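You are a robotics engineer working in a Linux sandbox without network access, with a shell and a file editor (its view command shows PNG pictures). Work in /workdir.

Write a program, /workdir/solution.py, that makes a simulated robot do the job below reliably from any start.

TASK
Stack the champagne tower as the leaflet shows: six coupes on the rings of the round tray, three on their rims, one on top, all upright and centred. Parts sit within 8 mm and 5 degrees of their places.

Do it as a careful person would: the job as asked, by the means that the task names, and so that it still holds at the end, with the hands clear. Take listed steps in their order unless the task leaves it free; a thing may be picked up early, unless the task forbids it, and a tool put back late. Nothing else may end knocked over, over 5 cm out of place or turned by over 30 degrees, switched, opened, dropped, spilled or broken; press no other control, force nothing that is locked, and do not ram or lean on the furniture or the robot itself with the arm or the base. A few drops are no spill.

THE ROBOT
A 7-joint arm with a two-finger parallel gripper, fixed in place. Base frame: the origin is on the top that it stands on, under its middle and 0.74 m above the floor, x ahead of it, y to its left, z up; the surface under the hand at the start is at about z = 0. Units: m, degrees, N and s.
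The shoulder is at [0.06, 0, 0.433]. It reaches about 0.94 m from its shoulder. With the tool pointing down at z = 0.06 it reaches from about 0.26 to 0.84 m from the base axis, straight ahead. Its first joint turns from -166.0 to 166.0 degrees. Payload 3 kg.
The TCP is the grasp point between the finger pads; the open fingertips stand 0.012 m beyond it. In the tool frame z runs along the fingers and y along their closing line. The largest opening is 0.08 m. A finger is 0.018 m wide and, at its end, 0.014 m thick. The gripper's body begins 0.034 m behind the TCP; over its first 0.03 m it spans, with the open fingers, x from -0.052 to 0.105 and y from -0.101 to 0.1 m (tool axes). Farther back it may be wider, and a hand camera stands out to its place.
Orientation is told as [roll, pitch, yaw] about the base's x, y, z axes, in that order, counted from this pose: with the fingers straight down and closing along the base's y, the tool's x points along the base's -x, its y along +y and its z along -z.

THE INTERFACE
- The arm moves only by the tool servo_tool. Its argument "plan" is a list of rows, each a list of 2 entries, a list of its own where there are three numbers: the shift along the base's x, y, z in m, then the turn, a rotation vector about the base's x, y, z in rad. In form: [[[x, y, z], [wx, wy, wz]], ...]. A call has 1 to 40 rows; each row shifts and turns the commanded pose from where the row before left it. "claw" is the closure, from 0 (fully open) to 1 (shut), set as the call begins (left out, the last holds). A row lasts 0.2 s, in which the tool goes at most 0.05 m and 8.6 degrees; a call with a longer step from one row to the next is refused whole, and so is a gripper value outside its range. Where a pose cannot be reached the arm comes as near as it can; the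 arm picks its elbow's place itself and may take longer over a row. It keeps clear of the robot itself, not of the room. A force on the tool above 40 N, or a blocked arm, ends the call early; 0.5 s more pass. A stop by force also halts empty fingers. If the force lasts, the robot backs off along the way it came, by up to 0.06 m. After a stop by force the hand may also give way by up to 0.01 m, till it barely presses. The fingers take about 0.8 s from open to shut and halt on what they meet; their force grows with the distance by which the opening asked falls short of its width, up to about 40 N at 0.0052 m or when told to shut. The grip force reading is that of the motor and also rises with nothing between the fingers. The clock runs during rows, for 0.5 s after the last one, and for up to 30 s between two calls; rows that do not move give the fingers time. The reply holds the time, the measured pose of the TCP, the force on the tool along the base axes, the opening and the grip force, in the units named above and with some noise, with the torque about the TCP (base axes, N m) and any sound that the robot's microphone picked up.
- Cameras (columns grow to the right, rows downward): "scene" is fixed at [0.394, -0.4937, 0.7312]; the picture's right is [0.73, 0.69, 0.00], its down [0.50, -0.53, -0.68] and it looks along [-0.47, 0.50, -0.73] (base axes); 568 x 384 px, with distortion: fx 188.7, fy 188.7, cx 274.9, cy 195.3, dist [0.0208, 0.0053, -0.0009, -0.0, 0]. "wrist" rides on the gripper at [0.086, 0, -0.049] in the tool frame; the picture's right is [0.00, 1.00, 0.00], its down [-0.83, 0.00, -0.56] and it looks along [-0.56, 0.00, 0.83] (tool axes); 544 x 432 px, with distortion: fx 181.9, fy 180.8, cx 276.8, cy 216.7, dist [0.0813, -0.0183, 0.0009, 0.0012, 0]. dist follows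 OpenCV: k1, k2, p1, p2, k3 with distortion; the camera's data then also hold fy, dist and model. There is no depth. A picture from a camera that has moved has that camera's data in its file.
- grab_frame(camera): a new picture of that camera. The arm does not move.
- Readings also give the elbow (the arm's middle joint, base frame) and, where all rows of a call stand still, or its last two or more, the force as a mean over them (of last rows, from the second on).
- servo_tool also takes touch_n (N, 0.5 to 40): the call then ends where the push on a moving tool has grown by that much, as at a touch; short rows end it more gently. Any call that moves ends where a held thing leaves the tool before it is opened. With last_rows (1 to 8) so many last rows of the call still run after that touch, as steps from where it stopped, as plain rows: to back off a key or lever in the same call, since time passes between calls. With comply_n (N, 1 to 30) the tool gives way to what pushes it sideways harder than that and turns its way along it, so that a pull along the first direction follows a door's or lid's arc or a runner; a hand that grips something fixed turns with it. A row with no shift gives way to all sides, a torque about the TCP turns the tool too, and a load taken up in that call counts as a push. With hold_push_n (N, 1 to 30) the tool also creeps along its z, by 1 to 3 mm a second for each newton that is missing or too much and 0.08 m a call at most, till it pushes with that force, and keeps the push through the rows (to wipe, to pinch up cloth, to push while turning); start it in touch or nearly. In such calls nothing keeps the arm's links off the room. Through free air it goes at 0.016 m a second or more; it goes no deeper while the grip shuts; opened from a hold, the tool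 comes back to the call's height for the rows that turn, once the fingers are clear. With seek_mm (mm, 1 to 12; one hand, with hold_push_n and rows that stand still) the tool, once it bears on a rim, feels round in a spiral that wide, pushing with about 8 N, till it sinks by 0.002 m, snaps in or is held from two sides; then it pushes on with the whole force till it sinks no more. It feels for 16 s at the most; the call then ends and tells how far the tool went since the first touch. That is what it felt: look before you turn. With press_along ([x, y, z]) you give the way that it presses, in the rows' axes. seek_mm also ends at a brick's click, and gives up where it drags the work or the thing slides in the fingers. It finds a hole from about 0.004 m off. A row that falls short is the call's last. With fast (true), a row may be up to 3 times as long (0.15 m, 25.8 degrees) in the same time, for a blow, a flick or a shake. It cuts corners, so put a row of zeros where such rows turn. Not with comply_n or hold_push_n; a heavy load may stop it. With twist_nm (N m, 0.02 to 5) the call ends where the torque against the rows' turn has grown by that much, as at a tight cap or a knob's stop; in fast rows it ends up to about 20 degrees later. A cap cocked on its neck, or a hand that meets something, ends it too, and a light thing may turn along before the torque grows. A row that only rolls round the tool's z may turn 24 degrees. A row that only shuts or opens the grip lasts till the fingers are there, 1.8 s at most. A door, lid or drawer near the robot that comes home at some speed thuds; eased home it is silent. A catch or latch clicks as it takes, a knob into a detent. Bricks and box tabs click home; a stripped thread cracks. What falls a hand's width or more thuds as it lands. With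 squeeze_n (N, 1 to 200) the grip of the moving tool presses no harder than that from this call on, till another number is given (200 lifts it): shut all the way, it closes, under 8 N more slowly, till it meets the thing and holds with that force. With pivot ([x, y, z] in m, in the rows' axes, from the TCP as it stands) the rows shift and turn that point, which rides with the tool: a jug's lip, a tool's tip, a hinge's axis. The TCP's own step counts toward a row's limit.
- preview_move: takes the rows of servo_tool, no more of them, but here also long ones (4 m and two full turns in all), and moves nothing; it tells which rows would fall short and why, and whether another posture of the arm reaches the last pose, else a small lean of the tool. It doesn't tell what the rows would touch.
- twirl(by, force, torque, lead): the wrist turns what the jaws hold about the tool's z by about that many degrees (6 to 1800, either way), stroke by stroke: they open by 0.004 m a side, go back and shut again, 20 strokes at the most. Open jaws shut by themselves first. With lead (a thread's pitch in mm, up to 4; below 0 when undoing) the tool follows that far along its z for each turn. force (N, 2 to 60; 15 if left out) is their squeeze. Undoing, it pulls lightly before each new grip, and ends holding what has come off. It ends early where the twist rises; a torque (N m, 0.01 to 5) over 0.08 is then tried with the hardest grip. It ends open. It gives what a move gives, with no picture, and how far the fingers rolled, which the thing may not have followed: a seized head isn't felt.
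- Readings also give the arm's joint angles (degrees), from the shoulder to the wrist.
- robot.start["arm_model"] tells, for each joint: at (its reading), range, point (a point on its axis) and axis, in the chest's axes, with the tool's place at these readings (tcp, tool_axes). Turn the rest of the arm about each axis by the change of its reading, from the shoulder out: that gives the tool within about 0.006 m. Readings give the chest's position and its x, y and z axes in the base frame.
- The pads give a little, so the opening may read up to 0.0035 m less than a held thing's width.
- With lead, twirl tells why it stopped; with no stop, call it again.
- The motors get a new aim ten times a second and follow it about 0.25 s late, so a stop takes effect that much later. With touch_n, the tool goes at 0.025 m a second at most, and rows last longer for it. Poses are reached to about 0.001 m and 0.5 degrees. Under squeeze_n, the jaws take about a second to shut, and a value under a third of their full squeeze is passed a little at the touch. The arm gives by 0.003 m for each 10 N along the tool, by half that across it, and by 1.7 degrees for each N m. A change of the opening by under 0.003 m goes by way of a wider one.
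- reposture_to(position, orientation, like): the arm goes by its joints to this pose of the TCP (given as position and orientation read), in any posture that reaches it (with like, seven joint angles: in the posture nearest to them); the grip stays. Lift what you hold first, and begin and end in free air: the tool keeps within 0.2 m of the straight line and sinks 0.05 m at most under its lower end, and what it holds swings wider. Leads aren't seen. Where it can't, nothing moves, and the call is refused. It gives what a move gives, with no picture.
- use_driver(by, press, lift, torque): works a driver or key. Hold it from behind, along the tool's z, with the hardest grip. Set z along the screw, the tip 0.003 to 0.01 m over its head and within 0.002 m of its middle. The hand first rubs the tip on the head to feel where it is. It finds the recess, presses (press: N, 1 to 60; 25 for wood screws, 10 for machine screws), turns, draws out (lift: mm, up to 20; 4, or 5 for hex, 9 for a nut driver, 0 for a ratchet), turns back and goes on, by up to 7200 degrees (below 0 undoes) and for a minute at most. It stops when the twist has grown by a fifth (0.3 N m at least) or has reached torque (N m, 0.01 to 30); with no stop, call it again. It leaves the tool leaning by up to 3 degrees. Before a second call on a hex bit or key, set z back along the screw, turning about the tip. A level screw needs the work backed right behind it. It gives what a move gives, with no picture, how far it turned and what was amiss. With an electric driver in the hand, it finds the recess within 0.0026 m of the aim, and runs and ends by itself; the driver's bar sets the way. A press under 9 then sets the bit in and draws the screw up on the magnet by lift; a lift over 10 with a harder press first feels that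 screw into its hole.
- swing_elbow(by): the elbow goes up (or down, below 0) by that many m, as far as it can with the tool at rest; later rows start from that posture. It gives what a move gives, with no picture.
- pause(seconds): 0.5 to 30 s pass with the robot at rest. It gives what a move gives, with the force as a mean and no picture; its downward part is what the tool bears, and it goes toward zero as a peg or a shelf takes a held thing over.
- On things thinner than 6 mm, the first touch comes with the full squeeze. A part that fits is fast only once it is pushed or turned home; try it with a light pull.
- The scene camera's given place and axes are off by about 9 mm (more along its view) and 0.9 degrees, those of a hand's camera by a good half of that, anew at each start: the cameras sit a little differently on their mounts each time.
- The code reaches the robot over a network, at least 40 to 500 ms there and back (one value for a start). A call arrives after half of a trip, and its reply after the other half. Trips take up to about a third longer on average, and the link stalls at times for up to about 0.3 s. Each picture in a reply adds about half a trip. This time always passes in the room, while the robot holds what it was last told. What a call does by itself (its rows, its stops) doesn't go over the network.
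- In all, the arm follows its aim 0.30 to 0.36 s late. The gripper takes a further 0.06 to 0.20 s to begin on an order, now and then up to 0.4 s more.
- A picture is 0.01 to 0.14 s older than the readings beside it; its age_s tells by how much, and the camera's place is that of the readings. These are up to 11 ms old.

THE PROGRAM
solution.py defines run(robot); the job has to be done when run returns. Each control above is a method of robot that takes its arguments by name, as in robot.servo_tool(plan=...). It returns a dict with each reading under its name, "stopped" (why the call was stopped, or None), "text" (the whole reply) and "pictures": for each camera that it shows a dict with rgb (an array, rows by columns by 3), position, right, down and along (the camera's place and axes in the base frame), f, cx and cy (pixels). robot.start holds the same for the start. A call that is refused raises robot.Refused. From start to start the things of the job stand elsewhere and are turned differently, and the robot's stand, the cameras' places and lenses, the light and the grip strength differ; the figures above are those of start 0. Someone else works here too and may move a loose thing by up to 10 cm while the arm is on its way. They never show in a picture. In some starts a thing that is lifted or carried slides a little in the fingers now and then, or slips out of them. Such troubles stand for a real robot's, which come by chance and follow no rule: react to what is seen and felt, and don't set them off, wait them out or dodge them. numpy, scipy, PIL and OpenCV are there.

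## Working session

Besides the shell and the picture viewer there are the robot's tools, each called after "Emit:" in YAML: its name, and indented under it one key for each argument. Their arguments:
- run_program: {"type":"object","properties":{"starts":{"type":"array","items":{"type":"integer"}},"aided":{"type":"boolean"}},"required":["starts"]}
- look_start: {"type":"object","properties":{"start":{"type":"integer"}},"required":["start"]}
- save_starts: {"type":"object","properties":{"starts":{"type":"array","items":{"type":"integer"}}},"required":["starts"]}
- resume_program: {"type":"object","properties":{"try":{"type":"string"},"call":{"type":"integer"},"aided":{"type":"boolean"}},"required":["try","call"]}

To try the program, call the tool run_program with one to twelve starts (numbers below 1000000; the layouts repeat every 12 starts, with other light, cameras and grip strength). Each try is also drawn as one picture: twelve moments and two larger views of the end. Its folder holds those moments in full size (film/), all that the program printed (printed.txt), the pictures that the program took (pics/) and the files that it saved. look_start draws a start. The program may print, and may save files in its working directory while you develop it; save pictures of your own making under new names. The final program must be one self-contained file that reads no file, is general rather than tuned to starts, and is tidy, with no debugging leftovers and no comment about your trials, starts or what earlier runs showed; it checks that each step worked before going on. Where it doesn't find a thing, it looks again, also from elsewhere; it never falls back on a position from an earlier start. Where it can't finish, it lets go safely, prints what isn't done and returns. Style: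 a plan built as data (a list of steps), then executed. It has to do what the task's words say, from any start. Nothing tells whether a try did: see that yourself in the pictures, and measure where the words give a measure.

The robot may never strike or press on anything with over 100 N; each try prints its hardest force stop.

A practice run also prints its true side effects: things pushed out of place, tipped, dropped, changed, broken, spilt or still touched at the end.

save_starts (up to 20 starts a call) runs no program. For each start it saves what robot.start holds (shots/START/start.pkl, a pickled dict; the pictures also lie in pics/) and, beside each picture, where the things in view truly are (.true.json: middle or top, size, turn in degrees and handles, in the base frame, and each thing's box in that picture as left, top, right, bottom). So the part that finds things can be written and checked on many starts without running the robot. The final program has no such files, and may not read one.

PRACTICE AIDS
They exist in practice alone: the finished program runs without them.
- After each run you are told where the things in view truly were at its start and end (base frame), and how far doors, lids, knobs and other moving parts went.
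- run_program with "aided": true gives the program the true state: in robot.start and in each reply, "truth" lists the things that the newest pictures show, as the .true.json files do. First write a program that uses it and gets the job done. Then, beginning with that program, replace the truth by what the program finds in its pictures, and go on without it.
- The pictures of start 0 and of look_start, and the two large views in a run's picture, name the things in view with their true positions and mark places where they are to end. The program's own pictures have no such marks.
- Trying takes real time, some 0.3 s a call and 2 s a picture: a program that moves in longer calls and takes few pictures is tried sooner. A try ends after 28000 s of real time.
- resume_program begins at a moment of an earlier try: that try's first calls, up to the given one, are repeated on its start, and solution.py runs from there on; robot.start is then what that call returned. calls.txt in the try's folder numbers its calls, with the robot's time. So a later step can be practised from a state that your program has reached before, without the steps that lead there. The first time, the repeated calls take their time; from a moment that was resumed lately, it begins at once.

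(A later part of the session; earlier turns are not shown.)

Emit:
run_program:
  starts: [500,501,502,503,504,505,506,507,508,509,510,511]
  aided: false

```text
start 500: the program ran to its end; ended at 481 s after 261 calls; force stops 0; side effects: none; picture: runs/042_start500/film.png
truly, at the start (base frame, m): tower tray middle [0.534, 0.117, 0.008], turned -129.0 degrees; champagne coupe middle [0.584, 0.393, 0.045], turned -131.0 degrees; champagne coupe middle [0.725, 0.257, 0.045], turned -128.0 degrees; champagne coupe middle [0.788, 0.18, 0.045], turned -135.0 degrees; champagne coupe middle [0.705, 0.454, 0.045], turned -137.0 degrees; champagne coupe middle [0.877, 0.244, 0.045], turned -148.0 degrees; champagne coupe middle [0.288, 0.036, 0.045], turned -139.0 degrees; champagne coupe middle [0.366, -0.048, 0.045], turned -134.0 degrees; champagne coupe middle [0.456, -0.119, 0.045], turned -137.0 degrees; champagne coupe middle [0.254, -0.098, 0.045], turned -144.0 degrees; champagne coupe middle [0.362, -0.197, 0.045], turned -158.0 degrees; leaflet middle [0.734, -0.088, 0.133], turned -135.0 degrees
truly, at the end (base frame, m): tower tray middle [0.534, 0.117, 0.008], turned -129.0 degrees; champagne coupe middle [0.457, 0.178, 0.05], turned -145.0 degrees; champagne coupe middle [0.543, 0.165, 0.05], turned 164.0 degrees; champagne coupe middle [0.573, 0.085, 0.05], turned -39.0 degrees; champagne coupe middle [0.626, 0.151, 0.05], turned 133.0 degrees; champagne coupe middle [0.533, 0.116, 0.23], turned 98.0 degrees; champagne coupe middle [0.525, 0.067, 0.14], turned -171.0 degrees; champagne coupe middle [0.514, 0.02, 0.05], turned 173.0 degrees; champagne coupe middle [0.488, 0.099, 0.05], turned -138.0 degrees; champagne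 coupe middle [0.58, 0.134, 0.14], turned -84.0 degrees; champagne coupe middle [0.496, 0.148, 0.14], turned -82.0 degrees; leaflet middle [0.734, -0.088, 0.133], turned -135.0 degrees
The tower stands.

start 501: the program ran to its end; ended at 576 s after 349 calls; force stops 0; side effects: none; picture: runs/042_start501/film.png
truly, at the start (base frame, m): tower tray middle [0.457, -0.305, 0.008], turned 179.0 degrees; champagne coupe middle [0.667, -0.207, 0.045], turned -175.0 degrees; champagne coupe middle [0.68, -0.32, 0.045], turned 170.0 degrees; champagne coupe middle [0.692, -0.426, 0.045], turned 179.0 degrees; champagne coupe middle [0.819, -0.203, 0.045], turned -172.0 degrees; champagne coupe middle [0.824, -0.403, 0.045], turned -169.0 degrees; champagne coupe middle [0.236, -0.217, 0.045], turned 175.0 degrees; champagne coupe middle [0.233, -0.329, 0.045], turned 180.0 degrees; champagne coupe middle [0.239, -0.429, 0.045], turned -180.0 degrees; champagne coupe middle [0.09, -0.253, 0.045], turned 155.0 degrees; champagne coupe middle [0.12, -0.381, 0.045], turned -148.0 degrees; gin miniature middle [-0.065, -0.415, 0.051], turned 180.0 degrees; leaflet middle [0.46, -0.582, 0.133], turned 180.0 degrees
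truly, at the end (base frame, m): tower tray middle [0.457, -0.305, 0.008], turned 179.0 degrees; champagne coupe middle [0.457, -0.206, 0.05], turned 177.0 degrees; champagne coupe middle [0.499, -0.28, 0.05], turned 135.0 degrees; champagne coupe middle [0.456, -0.356, 0.05], turned -124.0 degrees; champagne coupe middle [0.54, -0.354, 0.05], turned 98.0 degrees; champagne coupe middle [0.456, -0.305, 0.23], turned 65.0 degrees; champagne coupe middle [0.456, -0.255, 0.14], turned -151.0 degrees; champagne coupe middle [0.37, -0.353, 0.05], turned 157.0 degrees; champagne coupe middle [0.413, -0.28, 0.05], turned -158.0 degrees; champagne coupe middle [0.5, -0.33, 0.14], turned -137.0 degrees; champagne coupe middle [0.413, -0.329, 0.14], turned -147.0 degrees; leaflet middle [0.46, -0.582, 0.133], turned 180.0 degrees
Setback: the coupe slid in the fingers
Setback: the coupe slid in the fingers
The tower stands.

start 502: the program ran to its end; ended at 495 s after 286 calls; force stops 0; side effects: none; picture: runs/042_start502/film.png
truly, at the start (base frame, m): tower tray middle [0.454, -0.308, 0.008], turned 177.0 degrees; champagne coupe middle [0.68, -0.153, 0.045], turned 162.0 degrees; champagne coupe middle [0.691, -0.318, 0.045], turned -173.0 degrees; champagne coupe middle [0.679, -0.426, 0.045], turned 177.0 degrees; champagne coupe middle [0.831, -0.244, 0.045], turned 169.0 degrees; champagne coupe middle [0.801, -0.361, 0.045], turned 172.0 degrees; champagne coupe middle [0.209, -0.157, 0.045], turned 177.0 degrees; champagne coupe middle [0.236, -0.329, 0.045], turned -171.0 degrees; champagne coupe middle [0.235, -0.43, 0.045], turned 180.0 degrees; champagne coupe middle [0.102, -0.254, 0.045], turned 167.0 degrees; champagne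 coupe middle [0.091, -0.427, 0.045], turned 165.0 degrees; leaflet middle [0.46, -0.582, 0.133], turned 180.0 degrees; gold-rimmed flute middle [-0.055, -0.315, 0.072], turned -180.0 degrees; gin miniature middle [-0.065, -0.415, 0.051], turned 180.0 degrees
truly, at the end (base frame, m): tower tray middle [0.454, -0.308, 0.008], turned 177.0 degrees; champagne coupe middle [0.459, -0.21, 0.05], turned 147.0 degrees; champagne coupe middle [0.498, -0.286, 0.05], turned 159.0 degrees; champagne coupe middle [0.451, -0.358, 0.05], turned -130.0 degrees; champagne coupe middle [0.537, -0.363, 0.05], turned 59.0 degrees; champagne coupe middle [0.495, -0.335, 0.14], turned 53.0 degrees; champagne coupe middle [0.453, -0.306, 0.23], turned 139.0 degrees; champagne coupe middle [0.413, -0.281, 0.05], turned -125.0 degrees; champagne coupe middle [0.366, -0.351, 0.05], turned 142.0 degrees; champagne coupe middle [0.409, -0.333, 0.14], turned 172.0 degrees; champagne coupe middle [0.458, -0.258, 0.14], turned -137.0 degrees; leaflet middle [0.46, -0.582, 0.133], turned 180.0 degrees
The tower stands.

start 503: the program ran to its end; ended at 552 s after 299 calls; force stops 0; side effects: none; picture: runs/042_start503/film.png
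truly, at the start (base frame, m): tower tray middle [0.307, -0.057, 0.008], turned -91.0 degrees; champagne coupe middle [0.21, 0.18, 0.045], turned -90.0 degrees; champagne coupe middle [0.312, 0.159, 0.045], turned -100.0 degrees; champagne coupe middle [0.423, 0.157, 0.045], turned -81.0 degrees; champagne coupe middle [0.248, 0.3, 0.045], turned -71.0 degrees; champagne coupe middle [0.467, 0.309, 0.045], turned -100.0 degrees; champagne coupe middle [0.201, -0.271, 0.045], turned -99.0 degrees; champagne coupe middle [0.32, -0.265, 0.045], turned -90.0 degrees; champagne coupe middle [0.426, -0.271, 0.045], turned -85.0 degrees; champagne coupe middle [0.266, -0.375, 0.045], turned -90.0 degrees; champagne coupe middle [0.404, -0.385, 0.045], turned -96.0 degrees; leaflet middle [0.582, -0.04, 0.133], turned -90.0 degrees
truly, at the end (base frame, m): tower tray middle [0.307, -0.057, 0.008], turned -91.0 degrees; champagne coupe middle [0.256, -0.057, 0.14], turned -126.0 degrees; champagne coupe middle [0.358, 0.027, 0.05], turned -108.0 degrees; champagne coupe middle [0.283, -0.015, 0.05], turned -43.0 degrees; champagne coupe middle [0.331, -0.101, 0.14], turned -148.0 degrees; champagne coupe middle [0.306, -0.057, 0.23], turned -62.0 degrees; champagne coupe middle [0.208, -0.055, 0.05], turned 37.0 degrees; champagne coupe middle [0.282, -0.099, 0.05], turned -165.0 degrees; champagne coupe middle [0.356, -0.058, 0.05], turned -103.0 degrees; champagne coupe middle [0.332, -0.013, 0.14], turned -89.0 degrees; champagne coupe middle [0.355, -0.142, 0.05], turned -118.0 degrees; leaflet middle [0.582, -0.04, 0.133], turned -90.0 degrees
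Setback: the coupe is no longer where it was
The tower stands.

start 504: the program ran to its end; ended at 571 s after 273 calls; force stops 0; side effects: none; picture: runs/042_start504/film.png
truly, at the start (base frame, m): tower tray middle [0.299, -0.04, 0.008], turned -84.0 degrees; champagne coupe middle [0.226, 0.185, 0.045], turned -90.0 degrees; champagne coupe middle [0.326, 0.196, 0.045], turned -96.0 degrees; champagne coupe middle [0.43, 0.185, 0.045], turned -90.0 degrees; champagne coupe middle [0.25, 0.31, 0.045], turned -105.0 degrees; champagne coupe middle [0.406, 0.309, 0.045], turned -96.0 degrees; champagne coupe middle [0.155, -0.277, 0.045], turned -89.0 degrees; champagne coupe middle [0.279, -0.27, 0.045], turned -80.0 degrees; champagne coupe middle [0.43, -0.265, 0.045], turned -90.0 degrees; champagne coupe middle [0.226, -0.374, 0.045], turned -90.0 degrees; champagne coupe middle [0.43, -0.372, 0.045], turned -86.0 degrees; leaflet middle [0.582, -0.04, 0.133], turned -90.0 degrees
truly, at the end (base frame, m): tower tray middle [0.299, -0.04, 0.008], turned -84.0 degrees; champagne coupe middle [0.249, -0.045, 0.14], turned -127.0 degrees; champagne coupe middle [0.341, 0.049, 0.05], turned -89.0 degrees; champagne coupe middle [0.319, 0.004, 0.14], turned -99.0 degrees; champagne coupe middle [0.299, -0.04, 0.23], turned -65.0 degrees; champagne coupe middle [0.278, -0.086, 0.05], turned 9.0 degrees; champagne coupe middle [0.2, -0.05, 0.05], turned -109.0 degrees; champagne coupe middle [0.349, -0.036, 0.05], turned 13.0 degrees; champagne coupe middle [0.327, -0.081, 0.14], turned -79.0 degrees; champagne coupe middle [0.355, -0.12, 0.05], turned 3.0 degrees; leaflet middle [0.582, -0.04, 0.133], turned -90.0 degrees
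The tower stands.

start 505: the program ran to its end; ended at 468 s after 311 calls; force stops 0; side effects: none; picture: runs/042_start505/film.png
truly, at the start (base frame, m): tower tray middle [0.476, -0.311, 0.008], turned -180.0 degrees; champagne coupe middle [0.555, -0.096, 0.045], turned -157.0 degrees; champagne coupe middle [0.686, -0.31, 0.045], turned -174.0 degrees; champagne coupe middle [0.686, -0.416, 0.045], turned -178.0 degrees; champagne coupe middle [0.749, -0.207, 0.045], turned 173.0 degrees; champagne coupe middle [0.819, -0.422, 0.045], turned -167.0 degrees; champagne coupe middle [0.233, -0.161, 0.045], turned 162.0 degrees; champagne coupe middle [0.229, -0.305, 0.045], turned -170.0 degrees; champagne coupe middle [0.234, -0.426, 0.045], turned -177.0 degrees; champagne coupe middle [0.092, -0.261, 0.045], turned 148.0 degrees; champagne coupe middle [0.082, -0.391, 0.045], turned -169.0 degrees; leaflet middle [0.46, -0.582, 0.133], turned 180.0 degrees; gin miniature middle [-0.065, -0.415, 0.051], turned 180.0 degrees; gold-rimmed flute middle [-0.055, -0.315, 0.072], turned -180.0 degrees
truly, at the end (base frame, m): tower tray middle [0.476, -0.311, 0.008], turned -180.0 degrees; champagne coupe middle [0.476, -0.214, 0.05], turned -172.0 degrees; champagne coupe middle [0.433, -0.287, 0.05], turned -147.0 degrees; champagne coupe middle [0.518, -0.287, 0.05], turned 132.0 degrees; champagne coupe middle [0.475, -0.36, 0.05], turned 162.0 degrees; champagne coupe middle [0.476, -0.31, 0.23], turned 72.0 degrees; champagne coupe middle [0.518, -0.336, 0.14], turned 153.0 degrees; champagne coupe middle [0.561, -0.361, 0.05], turned 180.0 degrees; champagne coupe middle [0.39, -0.361, 0.05], turned -172.0 degrees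; champagne coupe middle [0.432, -0.336, 0.14], turned 79.0 degrees; champagne coupe middle [0.476, -0.262, 0.14], turned -93.0 degrees; leaflet middle [0.46, -0.582, 0.133], turned 180.0 degrees
Setback: the coupe slid in the fingers
Setback: the coupe slid in the fingers
The tower stands.

start 506: the program ran to its end; ended at 432 s after 274 calls; force stops 0; side effects: none; picture: runs/042_start506/film.png
truly, at the start (base frame, m): tower tray middle [0.463, -0.306, 0.008], turned -175.0 degrees; champagne coupe middle [0.698, -0.154, 0.045], turned 170.0 degrees; champagne coupe middle [0.683, -0.315, 0.045], turned 174.0 degrees; champagne coupe middle [0.691, -0.42, 0.045], turned 177.0 degrees; champagne coupe middle [0.828, -0.201, 0.045], turned 161.0 degrees; champagne coupe middle [0.81, -0.325, 0.045], turned -159.0 degrees; champagne coupe middle [0.231, -0.194, 0.045], turned 178.0 degrees; champagne coupe middle [0.229, -0.304, 0.045], turned -169.0 degrees; champagne coupe middle [0.235, -0.43, 0.045], turned 180.0 degrees; champagne coupe middle [0.109, -0.273, 0.045], turned 177.0 degrees; champagne coupe middle [0.107, -0.446, 0.045], turned 157.0 degrees; gin miniature middle [-0.065, -0.415, 0.051], turned 180.0 degrees; gold-rimmed flute middle [-0.055, -0.315, 0.072], turned -180.0 degrees; champagne piccolo middle [-0.155, -0.415, 0.095], turned 180.0 degrees; leaflet middle [0.46, -0.582, 0.133], turned 180.0 degrees
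truly, at the end (base frame, m): tower tray middle [0.463, -0.306, 0.008], turned -175.0 degrees; champagne coupe middle [0.455, -0.209, 0.05], turned 163.0 degrees; champagne coupe middle [0.417, -0.285, 0.05], turned -173.0 degrees; champagne coupe middle [0.503, -0.279, 0.05], turned 110.0 degrees; champagne coupe middle [0.551, -0.35, 0.05], turned 72.0 degrees; champagne coupe middle [0.509, -0.328, 0.14], turned 87.0 degrees; champagne coupe middle [0.457, -0.258, 0.14], turned 151.0 degrees; champagne coupe middle [0.467, -0.358, 0.05], turned 176.0 degrees; champagne coupe middle [0.382, -0.362, 0.05], turned -180.0 degrees; champagne coupe middle [0.463, -0.307, 0.23], turned -86.0 degrees; champagne coupe middle [0.423, -0.335, 0.14], turned 150.0 degrees; leaflet middle [0.46, -0.582, 0.133], turned 180.0 degrees
The tower stands.

start 507: the program ran to its end; ended at 523 s after 302 calls; force stops 0; side effects: none; picture: runs/042_start507/film.png
truly, at the start (base frame, m): tower tray middle [0.547, 0.103, 0.008], turned -137.0 degrees; champagne coupe middle [0.627, 0.324, 0.045], turned -125.0 degrees; champagne coupe middle [0.711, 0.258, 0.045], turned -135.0 degrees; champagne coupe middle [0.78, 0.193, 0.045], turned -137.0 degrees; champagne coupe middle [0.709, 0.426, 0.045], turned -102.0 degrees; champagne coupe middle [0.835, 0.33, 0.045], turned -113.0 degrees; champagne coupe middle [0.257, 0.048, 0.045], turned -106.0 degrees; champagne coupe middle [0.387, -0.049, 0.045], turned -145.0 degrees; champagne coupe middle [0.461, -0.117, 0.045], turned -135.0 degrees; champagne coupe middle [0.255, -0.116, 0.045], turned -127.0 degrees; champagne coupe middle [0.379, -0.234, 0.045], turned -123.0 degrees
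truly, at the end (base frame, m): tower tray middle [0.547, 0.103, 0.008], turned -137.0 degrees; champagne coupe middle [0.478, 0.173, 0.05], turned -135.0 degrees; champagne coupe middle [0.561, 0.15, 0.05], turned 178.0 degrees; champagne coupe middle [0.581, 0.066, 0.05], turned 134.0 degrees; champagne coupe middle [0.644, 0.125, 0.05], turned 165.0 degrees; champagne coupe middle [0.596, 0.114, 0.14], turned 104.0 degrees; champagne coupe middle [0.546, 0.101, 0.23], turned -117.0 degrees; champagne coupe middle [0.5, 0.091, 0.05], turned -87.0 degrees; champagne coupe middle [0.519, 0.007, 0.05], turned -149.0 degrees; champagne coupe middle [0.533, 0.054, 0.14], turned -155.0 degrees; champagne coupe middle [0.514, 0.14, 0.14], turned -61.0 degrees; leaflet middle [0.737, -0.086, 0.133], turned -135.0 degrees
Setback: the coupe is no longer where it was
The tower stands.

start 508: the program ran to its end; ended at 429 s after 280 calls; force stops 0; side effects: none; picture: runs/042_start508/film.png
truly, at the start (base frame, m): tower tray middle [0.552, 0.108, 0.008], turned -137.0 degrees; champagne coupe middle [0.637, 0.337, 0.045], turned -138.0 degrees; champagne coupe middle [0.723, 0.26, 0.045], turned -131.0 degrees; champagne coupe middle [0.787, 0.185, 0.045], turned -134.0 degrees; champagne coupe middle [0.71, 0.447, 0.045], turned -145.0 degrees; champagne coupe middle [0.823, 0.376, 0.045], turned -132.0 degrees; champagne coupe middle [0.27, 0.031, 0.045], turned -134.0 degrees; champagne coupe middle [0.364, -0.036, 0.045], turned -132.0 degrees; champagne coupe middle [0.453, -0.116, 0.045], turned -152.0 degrees; champagne coupe middle [0.275, -0.112, 0.045], turned -123.0 degrees; champagne coupe middle [0.383, -0.228, 0.045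], turned -114.0 degrees; leaflet middle [0.737, -0.086, 0.133], turned -135.0 degrees; gold-rimmed flute middle [0.184, -0.262, 0.072], turned -135.0 degrees; gin miniature middle [0.247, -0.339, 0.051], turned -135.0 degrees
truly, at the end (base frame, m): tower tray middle [0.552, 0.108, 0.008], turned -137.0 degrees; champagne coupe middle [0.484, 0.18, 0.05], turned -145.0 degrees; champagne coupe middle [0.568, 0.154, 0.05], turned -173.0 degrees; champagne coupe middle [0.584, 0.071, 0.05], turned 138.0 degrees; champagne coupe middle [0.648, 0.13, 0.05], turned 113.0 degrees; champagne coupe middle [0.547, 0.107, 0.23], turned 92.0 degrees; champagne coupe middle [0.601, 0.119, 0.14], turned -147.0 degrees; champagne coupe middle [0.504, 0.097, 0.05], turned -64.0 degrees; champagne coupe middle [0.522, 0.013, 0.05], turned 171.0 degrees; champagne coupe middle [0.537, 0.058, 0.14], turned -101.0 degrees; champagne coupe middle [0.52, 0.142, 0.14], turned -45.0 degrees; leaflet middle [0.737, -0.086, 0.133], turned -135.0 degrees
The tower stands.

start 509: the program ran to its end; ended at 392 s after 267 calls; force stops 0; side effects: none; picture: runs/042_start509/film.png
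truly, at the start (base frame, m): tower tray middle [0.467, -0.295, 0.008], turned -179.0 degrees; champagne coupe middle [0.679, -0.188, 0.045], turned -175.0 degrees; champagne coupe middle [0.687, -0.332, 0.045], turned 177.0 degrees; champagne coupe middle [0.685, -0.43, 0.045], turned 180.0 degrees; champagne coupe middle [0.806, -0.218, 0.045], turned -146.0 degrees; champagne coupe middle [0.803, -0.389, 0.045], turned -175.0 degrees; champagne coupe middle [0.215, -0.145, 0.045], turned 164.0 degrees; champagne coupe middle [0.245, -0.326, 0.045], turned 161.0 degrees; champagne coupe middle [0.235, -0.43, 0.045], turned 180.0 degrees; champagne coupe middle [0.112, -0.263, 0.045], turned -175.0 degrees; champagne coupe middle [0.096, -0.371, 0.045], turned 174.0 degrees; gin miniature middle [-0.065, -0.415, 0.051], turned 180.0 degrees; gold-rimmed flute middle [-0.055, -0.315, 0.072], turned -180.0 degrees; leaflet middle [0.46, -0.582, 0.133], turned 180.0 degrees
truly, at the end (base frame, m): tower tray middle [0.467, -0.295, 0.008], turned -179.0 degrees; champagne coupe middle [0.465, -0.199, 0.05], turned 179.0 degrees; champagne coupe middle [0.507, -0.271, 0.05], turned 102.0 degrees; champagne coupe middle [0.468, -0.345, 0.05], turned -84.0 degrees; champagne coupe middle [0.553, -0.343, 0.05], turned 132.0 degrees; champagne coupe middle [0.509, -0.319, 0.14], turned 51.0 degrees; champagne coupe middle [0.467, -0.298, 0.23], turned 178.0 degrees; champagne coupe middle [0.382, -0.347, 0.05], turned 146.0 degrees; champagne coupe middle [0.424, -0.272, 0.05], turned -150.0 degrees; champagne coupe middle [0.424, -0.321, 0.14], turned 124.0 degrees; champagne coupe middle [0.466, -0.245, 0.14], turned -100.0 degrees; leaflet middle [0.46, -0.582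, 0.133], turned 180.0 degrees
The tower stands.

start 510: the program ran to its end; ended at 507 s after 275 calls; force stops 0; side effects: none; picture: runs/042_start510/film.png
truly, at the start (base frame, m): tower tray middle [0.458, -0.308, 0.008], turned -178.0 degrees; champagne coupe middle [0.686, -0.183, 0.045], turned -171.0 degrees; champagne coupe middle [0.681, -0.324, 0.045], turned -166.0 degrees; champagne coupe middle [0.677, -0.428, 0.045], turned -177.0 degrees; champagne coupe middle [0.829, -0.2, 0.045], turned 162.0 degrees; champagne coupe middle [0.846, -0.326, 0.045], turned 171.0 degrees; champagne coupe middle [0.227, -0.221, 0.045], turned 177.0 degrees; champagne coupe middle [0.246, -0.329, 0.045], turned 179.0 degrees; champagne coupe middle [0.245, -0.429, 0.045], turned -179.0 degrees; champagne coupe middle [0.1, -0.261, 0.045], turned -168.0 degrees; champagne coupe middle [0.094, -0.384, 0.045], turned -164.0 degrees; leaflet middle [0.46, -0.582, 0.133], turned 180.0 degrees
truly, at the end (base frame, m): tower tray middle [0.458, -0.308, 0.008], turned -178.0 degrees; champagne coupe middle [0.454, -0.21, 0.05], turned -178.0 degrees; champagne coupe middle [0.459, -0.357, 0.05], turned 107.0 degrees; champagne coupe middle [0.544, -0.355, 0.05], turned 65.0 degrees; champagne coupe middle [0.458, -0.309, 0.23], turned 41.0 degrees; champagne coupe middle [0.457, -0.258, 0.14], turned -146.0 degrees; champagne coupe middle [0.374, -0.359, 0.05], turned 157.0 degrees; champagne coupe middle [0.413, -0.285, 0.05], turned -149.0 degrees; champagne coupe middle [0.501, -0.332, 0.14], turned -116.0 degrees; champagne coupe middle [0.414, -0.334, 0.14], turned -156.0 degrees; leaflet middle [0.46, -0.582, 0.133], turned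 180.0 degrees
The tower stands.

start 511: the program ran to its end; ended at 577 s after 301 calls; force stops 0; side effects: none; picture: runs/042_start511/film.png
truly, at the start (base frame, m): tower tray middle [0.288, -0.043, 0.008], turned -94.0 degrees; champagne coupe middle [0.223, 0.185, 0.045], turned -86.0 degrees; champagne coupe middle [0.324, 0.192, 0.045], turned -86.0 degrees; champagne coupe middle [0.421, 0.189, 0.045], turned -92.0 degrees; champagne coupe middle [0.252, 0.334, 0.045], turned -93.0 degrees; champagne coupe middle [0.423, 0.302, 0.045], turned -110.0 degrees; champagne coupe middle [0.185, -0.269, 0.045], turned -85.0 degrees; champagne coupe middle [0.316, -0.272, 0.045], turned -98.0 degrees; champagne coupe middle [0.423, -0.274, 0.045], turned -87.0 degrees; champagne coupe middle [0.208, -0.411, 0.045], turned -92.0 degrees; champagne coupe middle [0.429, -0.382, 0.045], turned -105.0 degrees; gold-rimmed flute middle [0.315, -0.555, 0.072], turned -90.0 degrees; gin miniature middle [0.415, -0.565, 0.051], turned -90.0 degrees; leaflet middle [0.582, -0.04, 0.133], turned -90.0 degrees; lemon spiral middle [0.21, -0.592, 0.013], turned 0.0 degrees; gold-rimmed flute middle [0.315, -0.655, 0.072], turned -90.0 degrees
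truly, at the end (base frame, m): tower tray middle [0.288, -0.043, 0.008], turned -94.0 degrees; champagne coupe middle [0.238, -0.04, 0.14], turned -129.0 degrees; champagne coupe middle [0.337, -0.046, 0.05], turned -109.0 degrees; champagne coupe middle [0.265, 0.001, 0.05], turned -36.0 degrees; champagne coupe middle [0.288, -0.043, 0.23], turned -105.0 degrees; champagne coupe middle [0.315, -0.002, 0.14], turned -80.0 degrees; champagne coupe middle [0.189, -0.036, 0.05], turned -118.0 degrees; champagne coupe middle [0.26, -0.085, 0.05], turned 19.0 degrees; champagne coupe middle [0.341, 0.038, 0.05], turned -78.0 degrees; champagne coupe middle [0.31, -0.088, 0.14], turned 37.0 degrees; champagne coupe middle [0.331, -0.131, 0.05], turned -24.0 degrees; leaflet middle [0.582, -0.04, 0.133], turned -90.0 degrees
Setback: the coupe slid in the fingers
The tower stands.
```

```bash
cd /workdir && cmp solution.py final_v4.py && echo same; ls; ls dev | head -80; cat dev/t43.py; python -m py_compile solution.py && echo compiles; wc -l solution.py
```

```text
same
dev
dev_backup_ctx3
dev_backup_ctx5
dev_backup_ctx6
dev_backup_ctx7
final_v1.py
final_v2.py
final_v3.py
final_v4.py
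pics
runs
shots
solution.py
start0
a.png
cache_013_start24.pkl
cache_013_start25.pkl
cache_013_start26.pkl
cache_013_start27.pkl
cache_013_start28.pkl
cache_013_start29.pkl
cache_013_start31.pkl
cache_013_start35.pkl
cache_014_start1.pkl
cache_014_start3.pkl
cache_018_start0.pkl
cache_018_start10.pkl
cache_018_start2.pkl
cache_018_start5.pkl
cache_018_start7.pkl
cache_018_start8.pkl
cache_021_start1.pkl
cache_021_start12.pkl
cache_021_start4.pkl
cache_021_start5.pkl
cache_022_start50.pkl
cache_022_start53.pkl
cache_022_start54.pkl
cache_022_start56.pkl
cache_022_start57.pkl
cache_026_start60.pkl
cache_026_start61.pkl
cache_026_start62.pkl
cache_026_start63.pkl
cache_026_start65.pkl
cache_026_start67.pkl
cache_026_start68.pkl
cache_031_start2.pkl
cache_031_start4.pkl
cache_031_start5.pkl
cache_034_start301.pkl
cache_037_start403.pkl
cam.py
cases_0.pkl
cases_1.pkl
cases_10.pkl
cases_11.pkl
cases_2.pkl
cases_3.pkl
cases_4.pkl
cases_5.pkl
cases_6.pkl
cases_7.pkl
cases_8.pkl
cases_9.pkl
devtail.py
feat.py
fk.py
lay.py
lib0.py
lint.py
main.py
maps.png
mk.sh
o1.txt
o2.txt
old
ov.py
p1.py
p2.py
p2b.py
p3.py
p4.py
p5.py
sc.png
seed.py
slides.py
strays.pkl
strip.py
sub.py
sum.py
t1.py
t10.py
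t11.py
from main import *
D={400:((.552,.108,-137),"485 179 50;567 155 50;585 71 50;647 128 50;550 106 230;600 119 140;503 98 50;523 13 50;537 60 140;519 144 140"),
401:((.467,-.295,-179),"465 -197 50;509 -271 50;467 -345 50;553 -344 50;511 -320 140;466 -296 230;381 -346 50;424 -271 50;424 -323 140;467 -246 140"),
402:((.458,-.308,-178),"454 -207 50;459 -357 50;542 -355 50;458 -308 230;456 -257 140;372 -359 50;413 -285 50;500 -331 140;414 -333 140"),
403:((.288,-.043,-94),"266 1 50;188 -36 50;338 -45 50;237 -40 140;314 0 140;260 -83 50;332 -132 50;342 39 50;288 -42 230;309 -89 140"),
404:((.534,.117,-129),"458 179 50;543 164 50;571 84 50;627 151 50;533 116 230;527 68 140;517 20 50;488 99 50;581 135 140;496 149 140"),
405:((.457,-.305,179),"457 -206 50;500 -280 50;456 -354 50;541 -354 50;456 -307 230;457 -256 140;371 -354 50;414 -280 50;500 -331 140;412 -330 140"),
406:((.454,-.308,177),"459 -210 50;496 -287 50;451 -357 50;535 -363 50;496 -336 140;455 -307 230;412 -280 50;365 -353 50;409 -331 140;457 -259 140"),
407:((.307,-.057,-91),"256 -56 140;281 -14 50;357 29 50;331 -101 140;306 -57 230;206 -56 50;282 -97 50;356 -56 50;332 -14 140;354 -141 50"),
408:((.299,-.04,-84),"249 -46 140;340 49 50;270 0 50;299 -40 230;321 6 140;278 -84 50;201 -49 50;349 -35 50;328 -80 140;356 -120 50"),
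409:((.476,-.311,-180),"475 -213 50;432 -287 50;475 -362 50;476 -312 230;519 -338 140;561 -361 50;391 -361 50;431 -336 140;476 -262 140"),
410:((.463,-.306,-175),"455 -210 50;418 -285 50;502 -280 50;550 -349 50;507 -329 140;458 -258 140;465 -356 50;381 -362 50;463 -307 230;420 -335 140"),
411:((.547,.103,-137),"479 174 50;561 150 50;581 66 50;643 125 50;596 114 140;547 103 230;498 91 50;520 7 50;532 55 140;513 140 140")}
for s,(t,c) in D.items():
    M=np.vstack(tower_places([t[0],t[1],(t[2]-90)%120]))+0.045*UP; C=np.array([r.split() for r in c.split(';')],float)/1000
    d=np.linalg.norm(C[:,None]-M,axis=-1); print(s,len(C),len(set(d.argmin(1))),'worst mm %.1f'%(1000*d.min(1).max()))
compiles
1382 solution.py
```

```bash
cd /workdir && ls runs | tail -20; d=$(ls -d runs/042* | head -1); echo $d; ls -R $d | head -40; grep -rl "truly\|true" runs/042* --include=*.txt | head
```

```text
039_start403
040_start403
041_start72
041_start73
041_start75
041_start79
041_start80
041_start83
042_start500
042_start501
042_start502
042_start503
042_start504
042_start505
042_start506
042_start507
042_start508
042_start509
042_start510
042_start511
runs/042_start500
runs/042_start500:
calls.txt
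film
film.png
pics
printed.txt
solution.py

runs/042_start500/film:
00_0s.png
01_36s.png
02_63s.png
03_87s.png
04_111s.png
05_141s.png
06_167s.png
07_209s.png
08_261s.png
09_326s.png
10_387s.png
11_481s.png

runs/042_start500/pics:
000_scene.json
000_scene.png
000_wrist.json
000_wrist.png
001_scene.json
001_scene.png
003_wrist.json
003_wrist.png
006_wrist.json
006_wrist.png
008_wrist.json
008_wrist.png
011_wrist.json
011_wrist.png
013_wrist.json
013_wrist.png
016_wrist.json
```

```bash
cd /workdir && for d in runs/042_start5*; do cmp -s $d/solution.py solution.py && echo -n "same " ; echo "$d: $(tail -1 $d/printed.txt)"; done; cat runs/042_start501/printed.txt
```

```text
same runs/042_start500: The tower stands.
same runs/042_start501: The tower stands.
same runs/042_start502: The tower stands.
same runs/042_start503: The tower stands.
same runs/042_start504: The tower stands.
same runs/042_start505: The tower stands.
same runs/042_start506: The tower stands.
same runs/042_start507: The tower stands.
same runs/042_start508: The tower stands.
same runs/042_start509: The tower stands.
same runs/042_start510: The tower stands.
same runs/042_start511: The tower stands.
Setback: the coupe slid in the fingers
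Setback: the coupe slid in the fingers
The tower stands.
```

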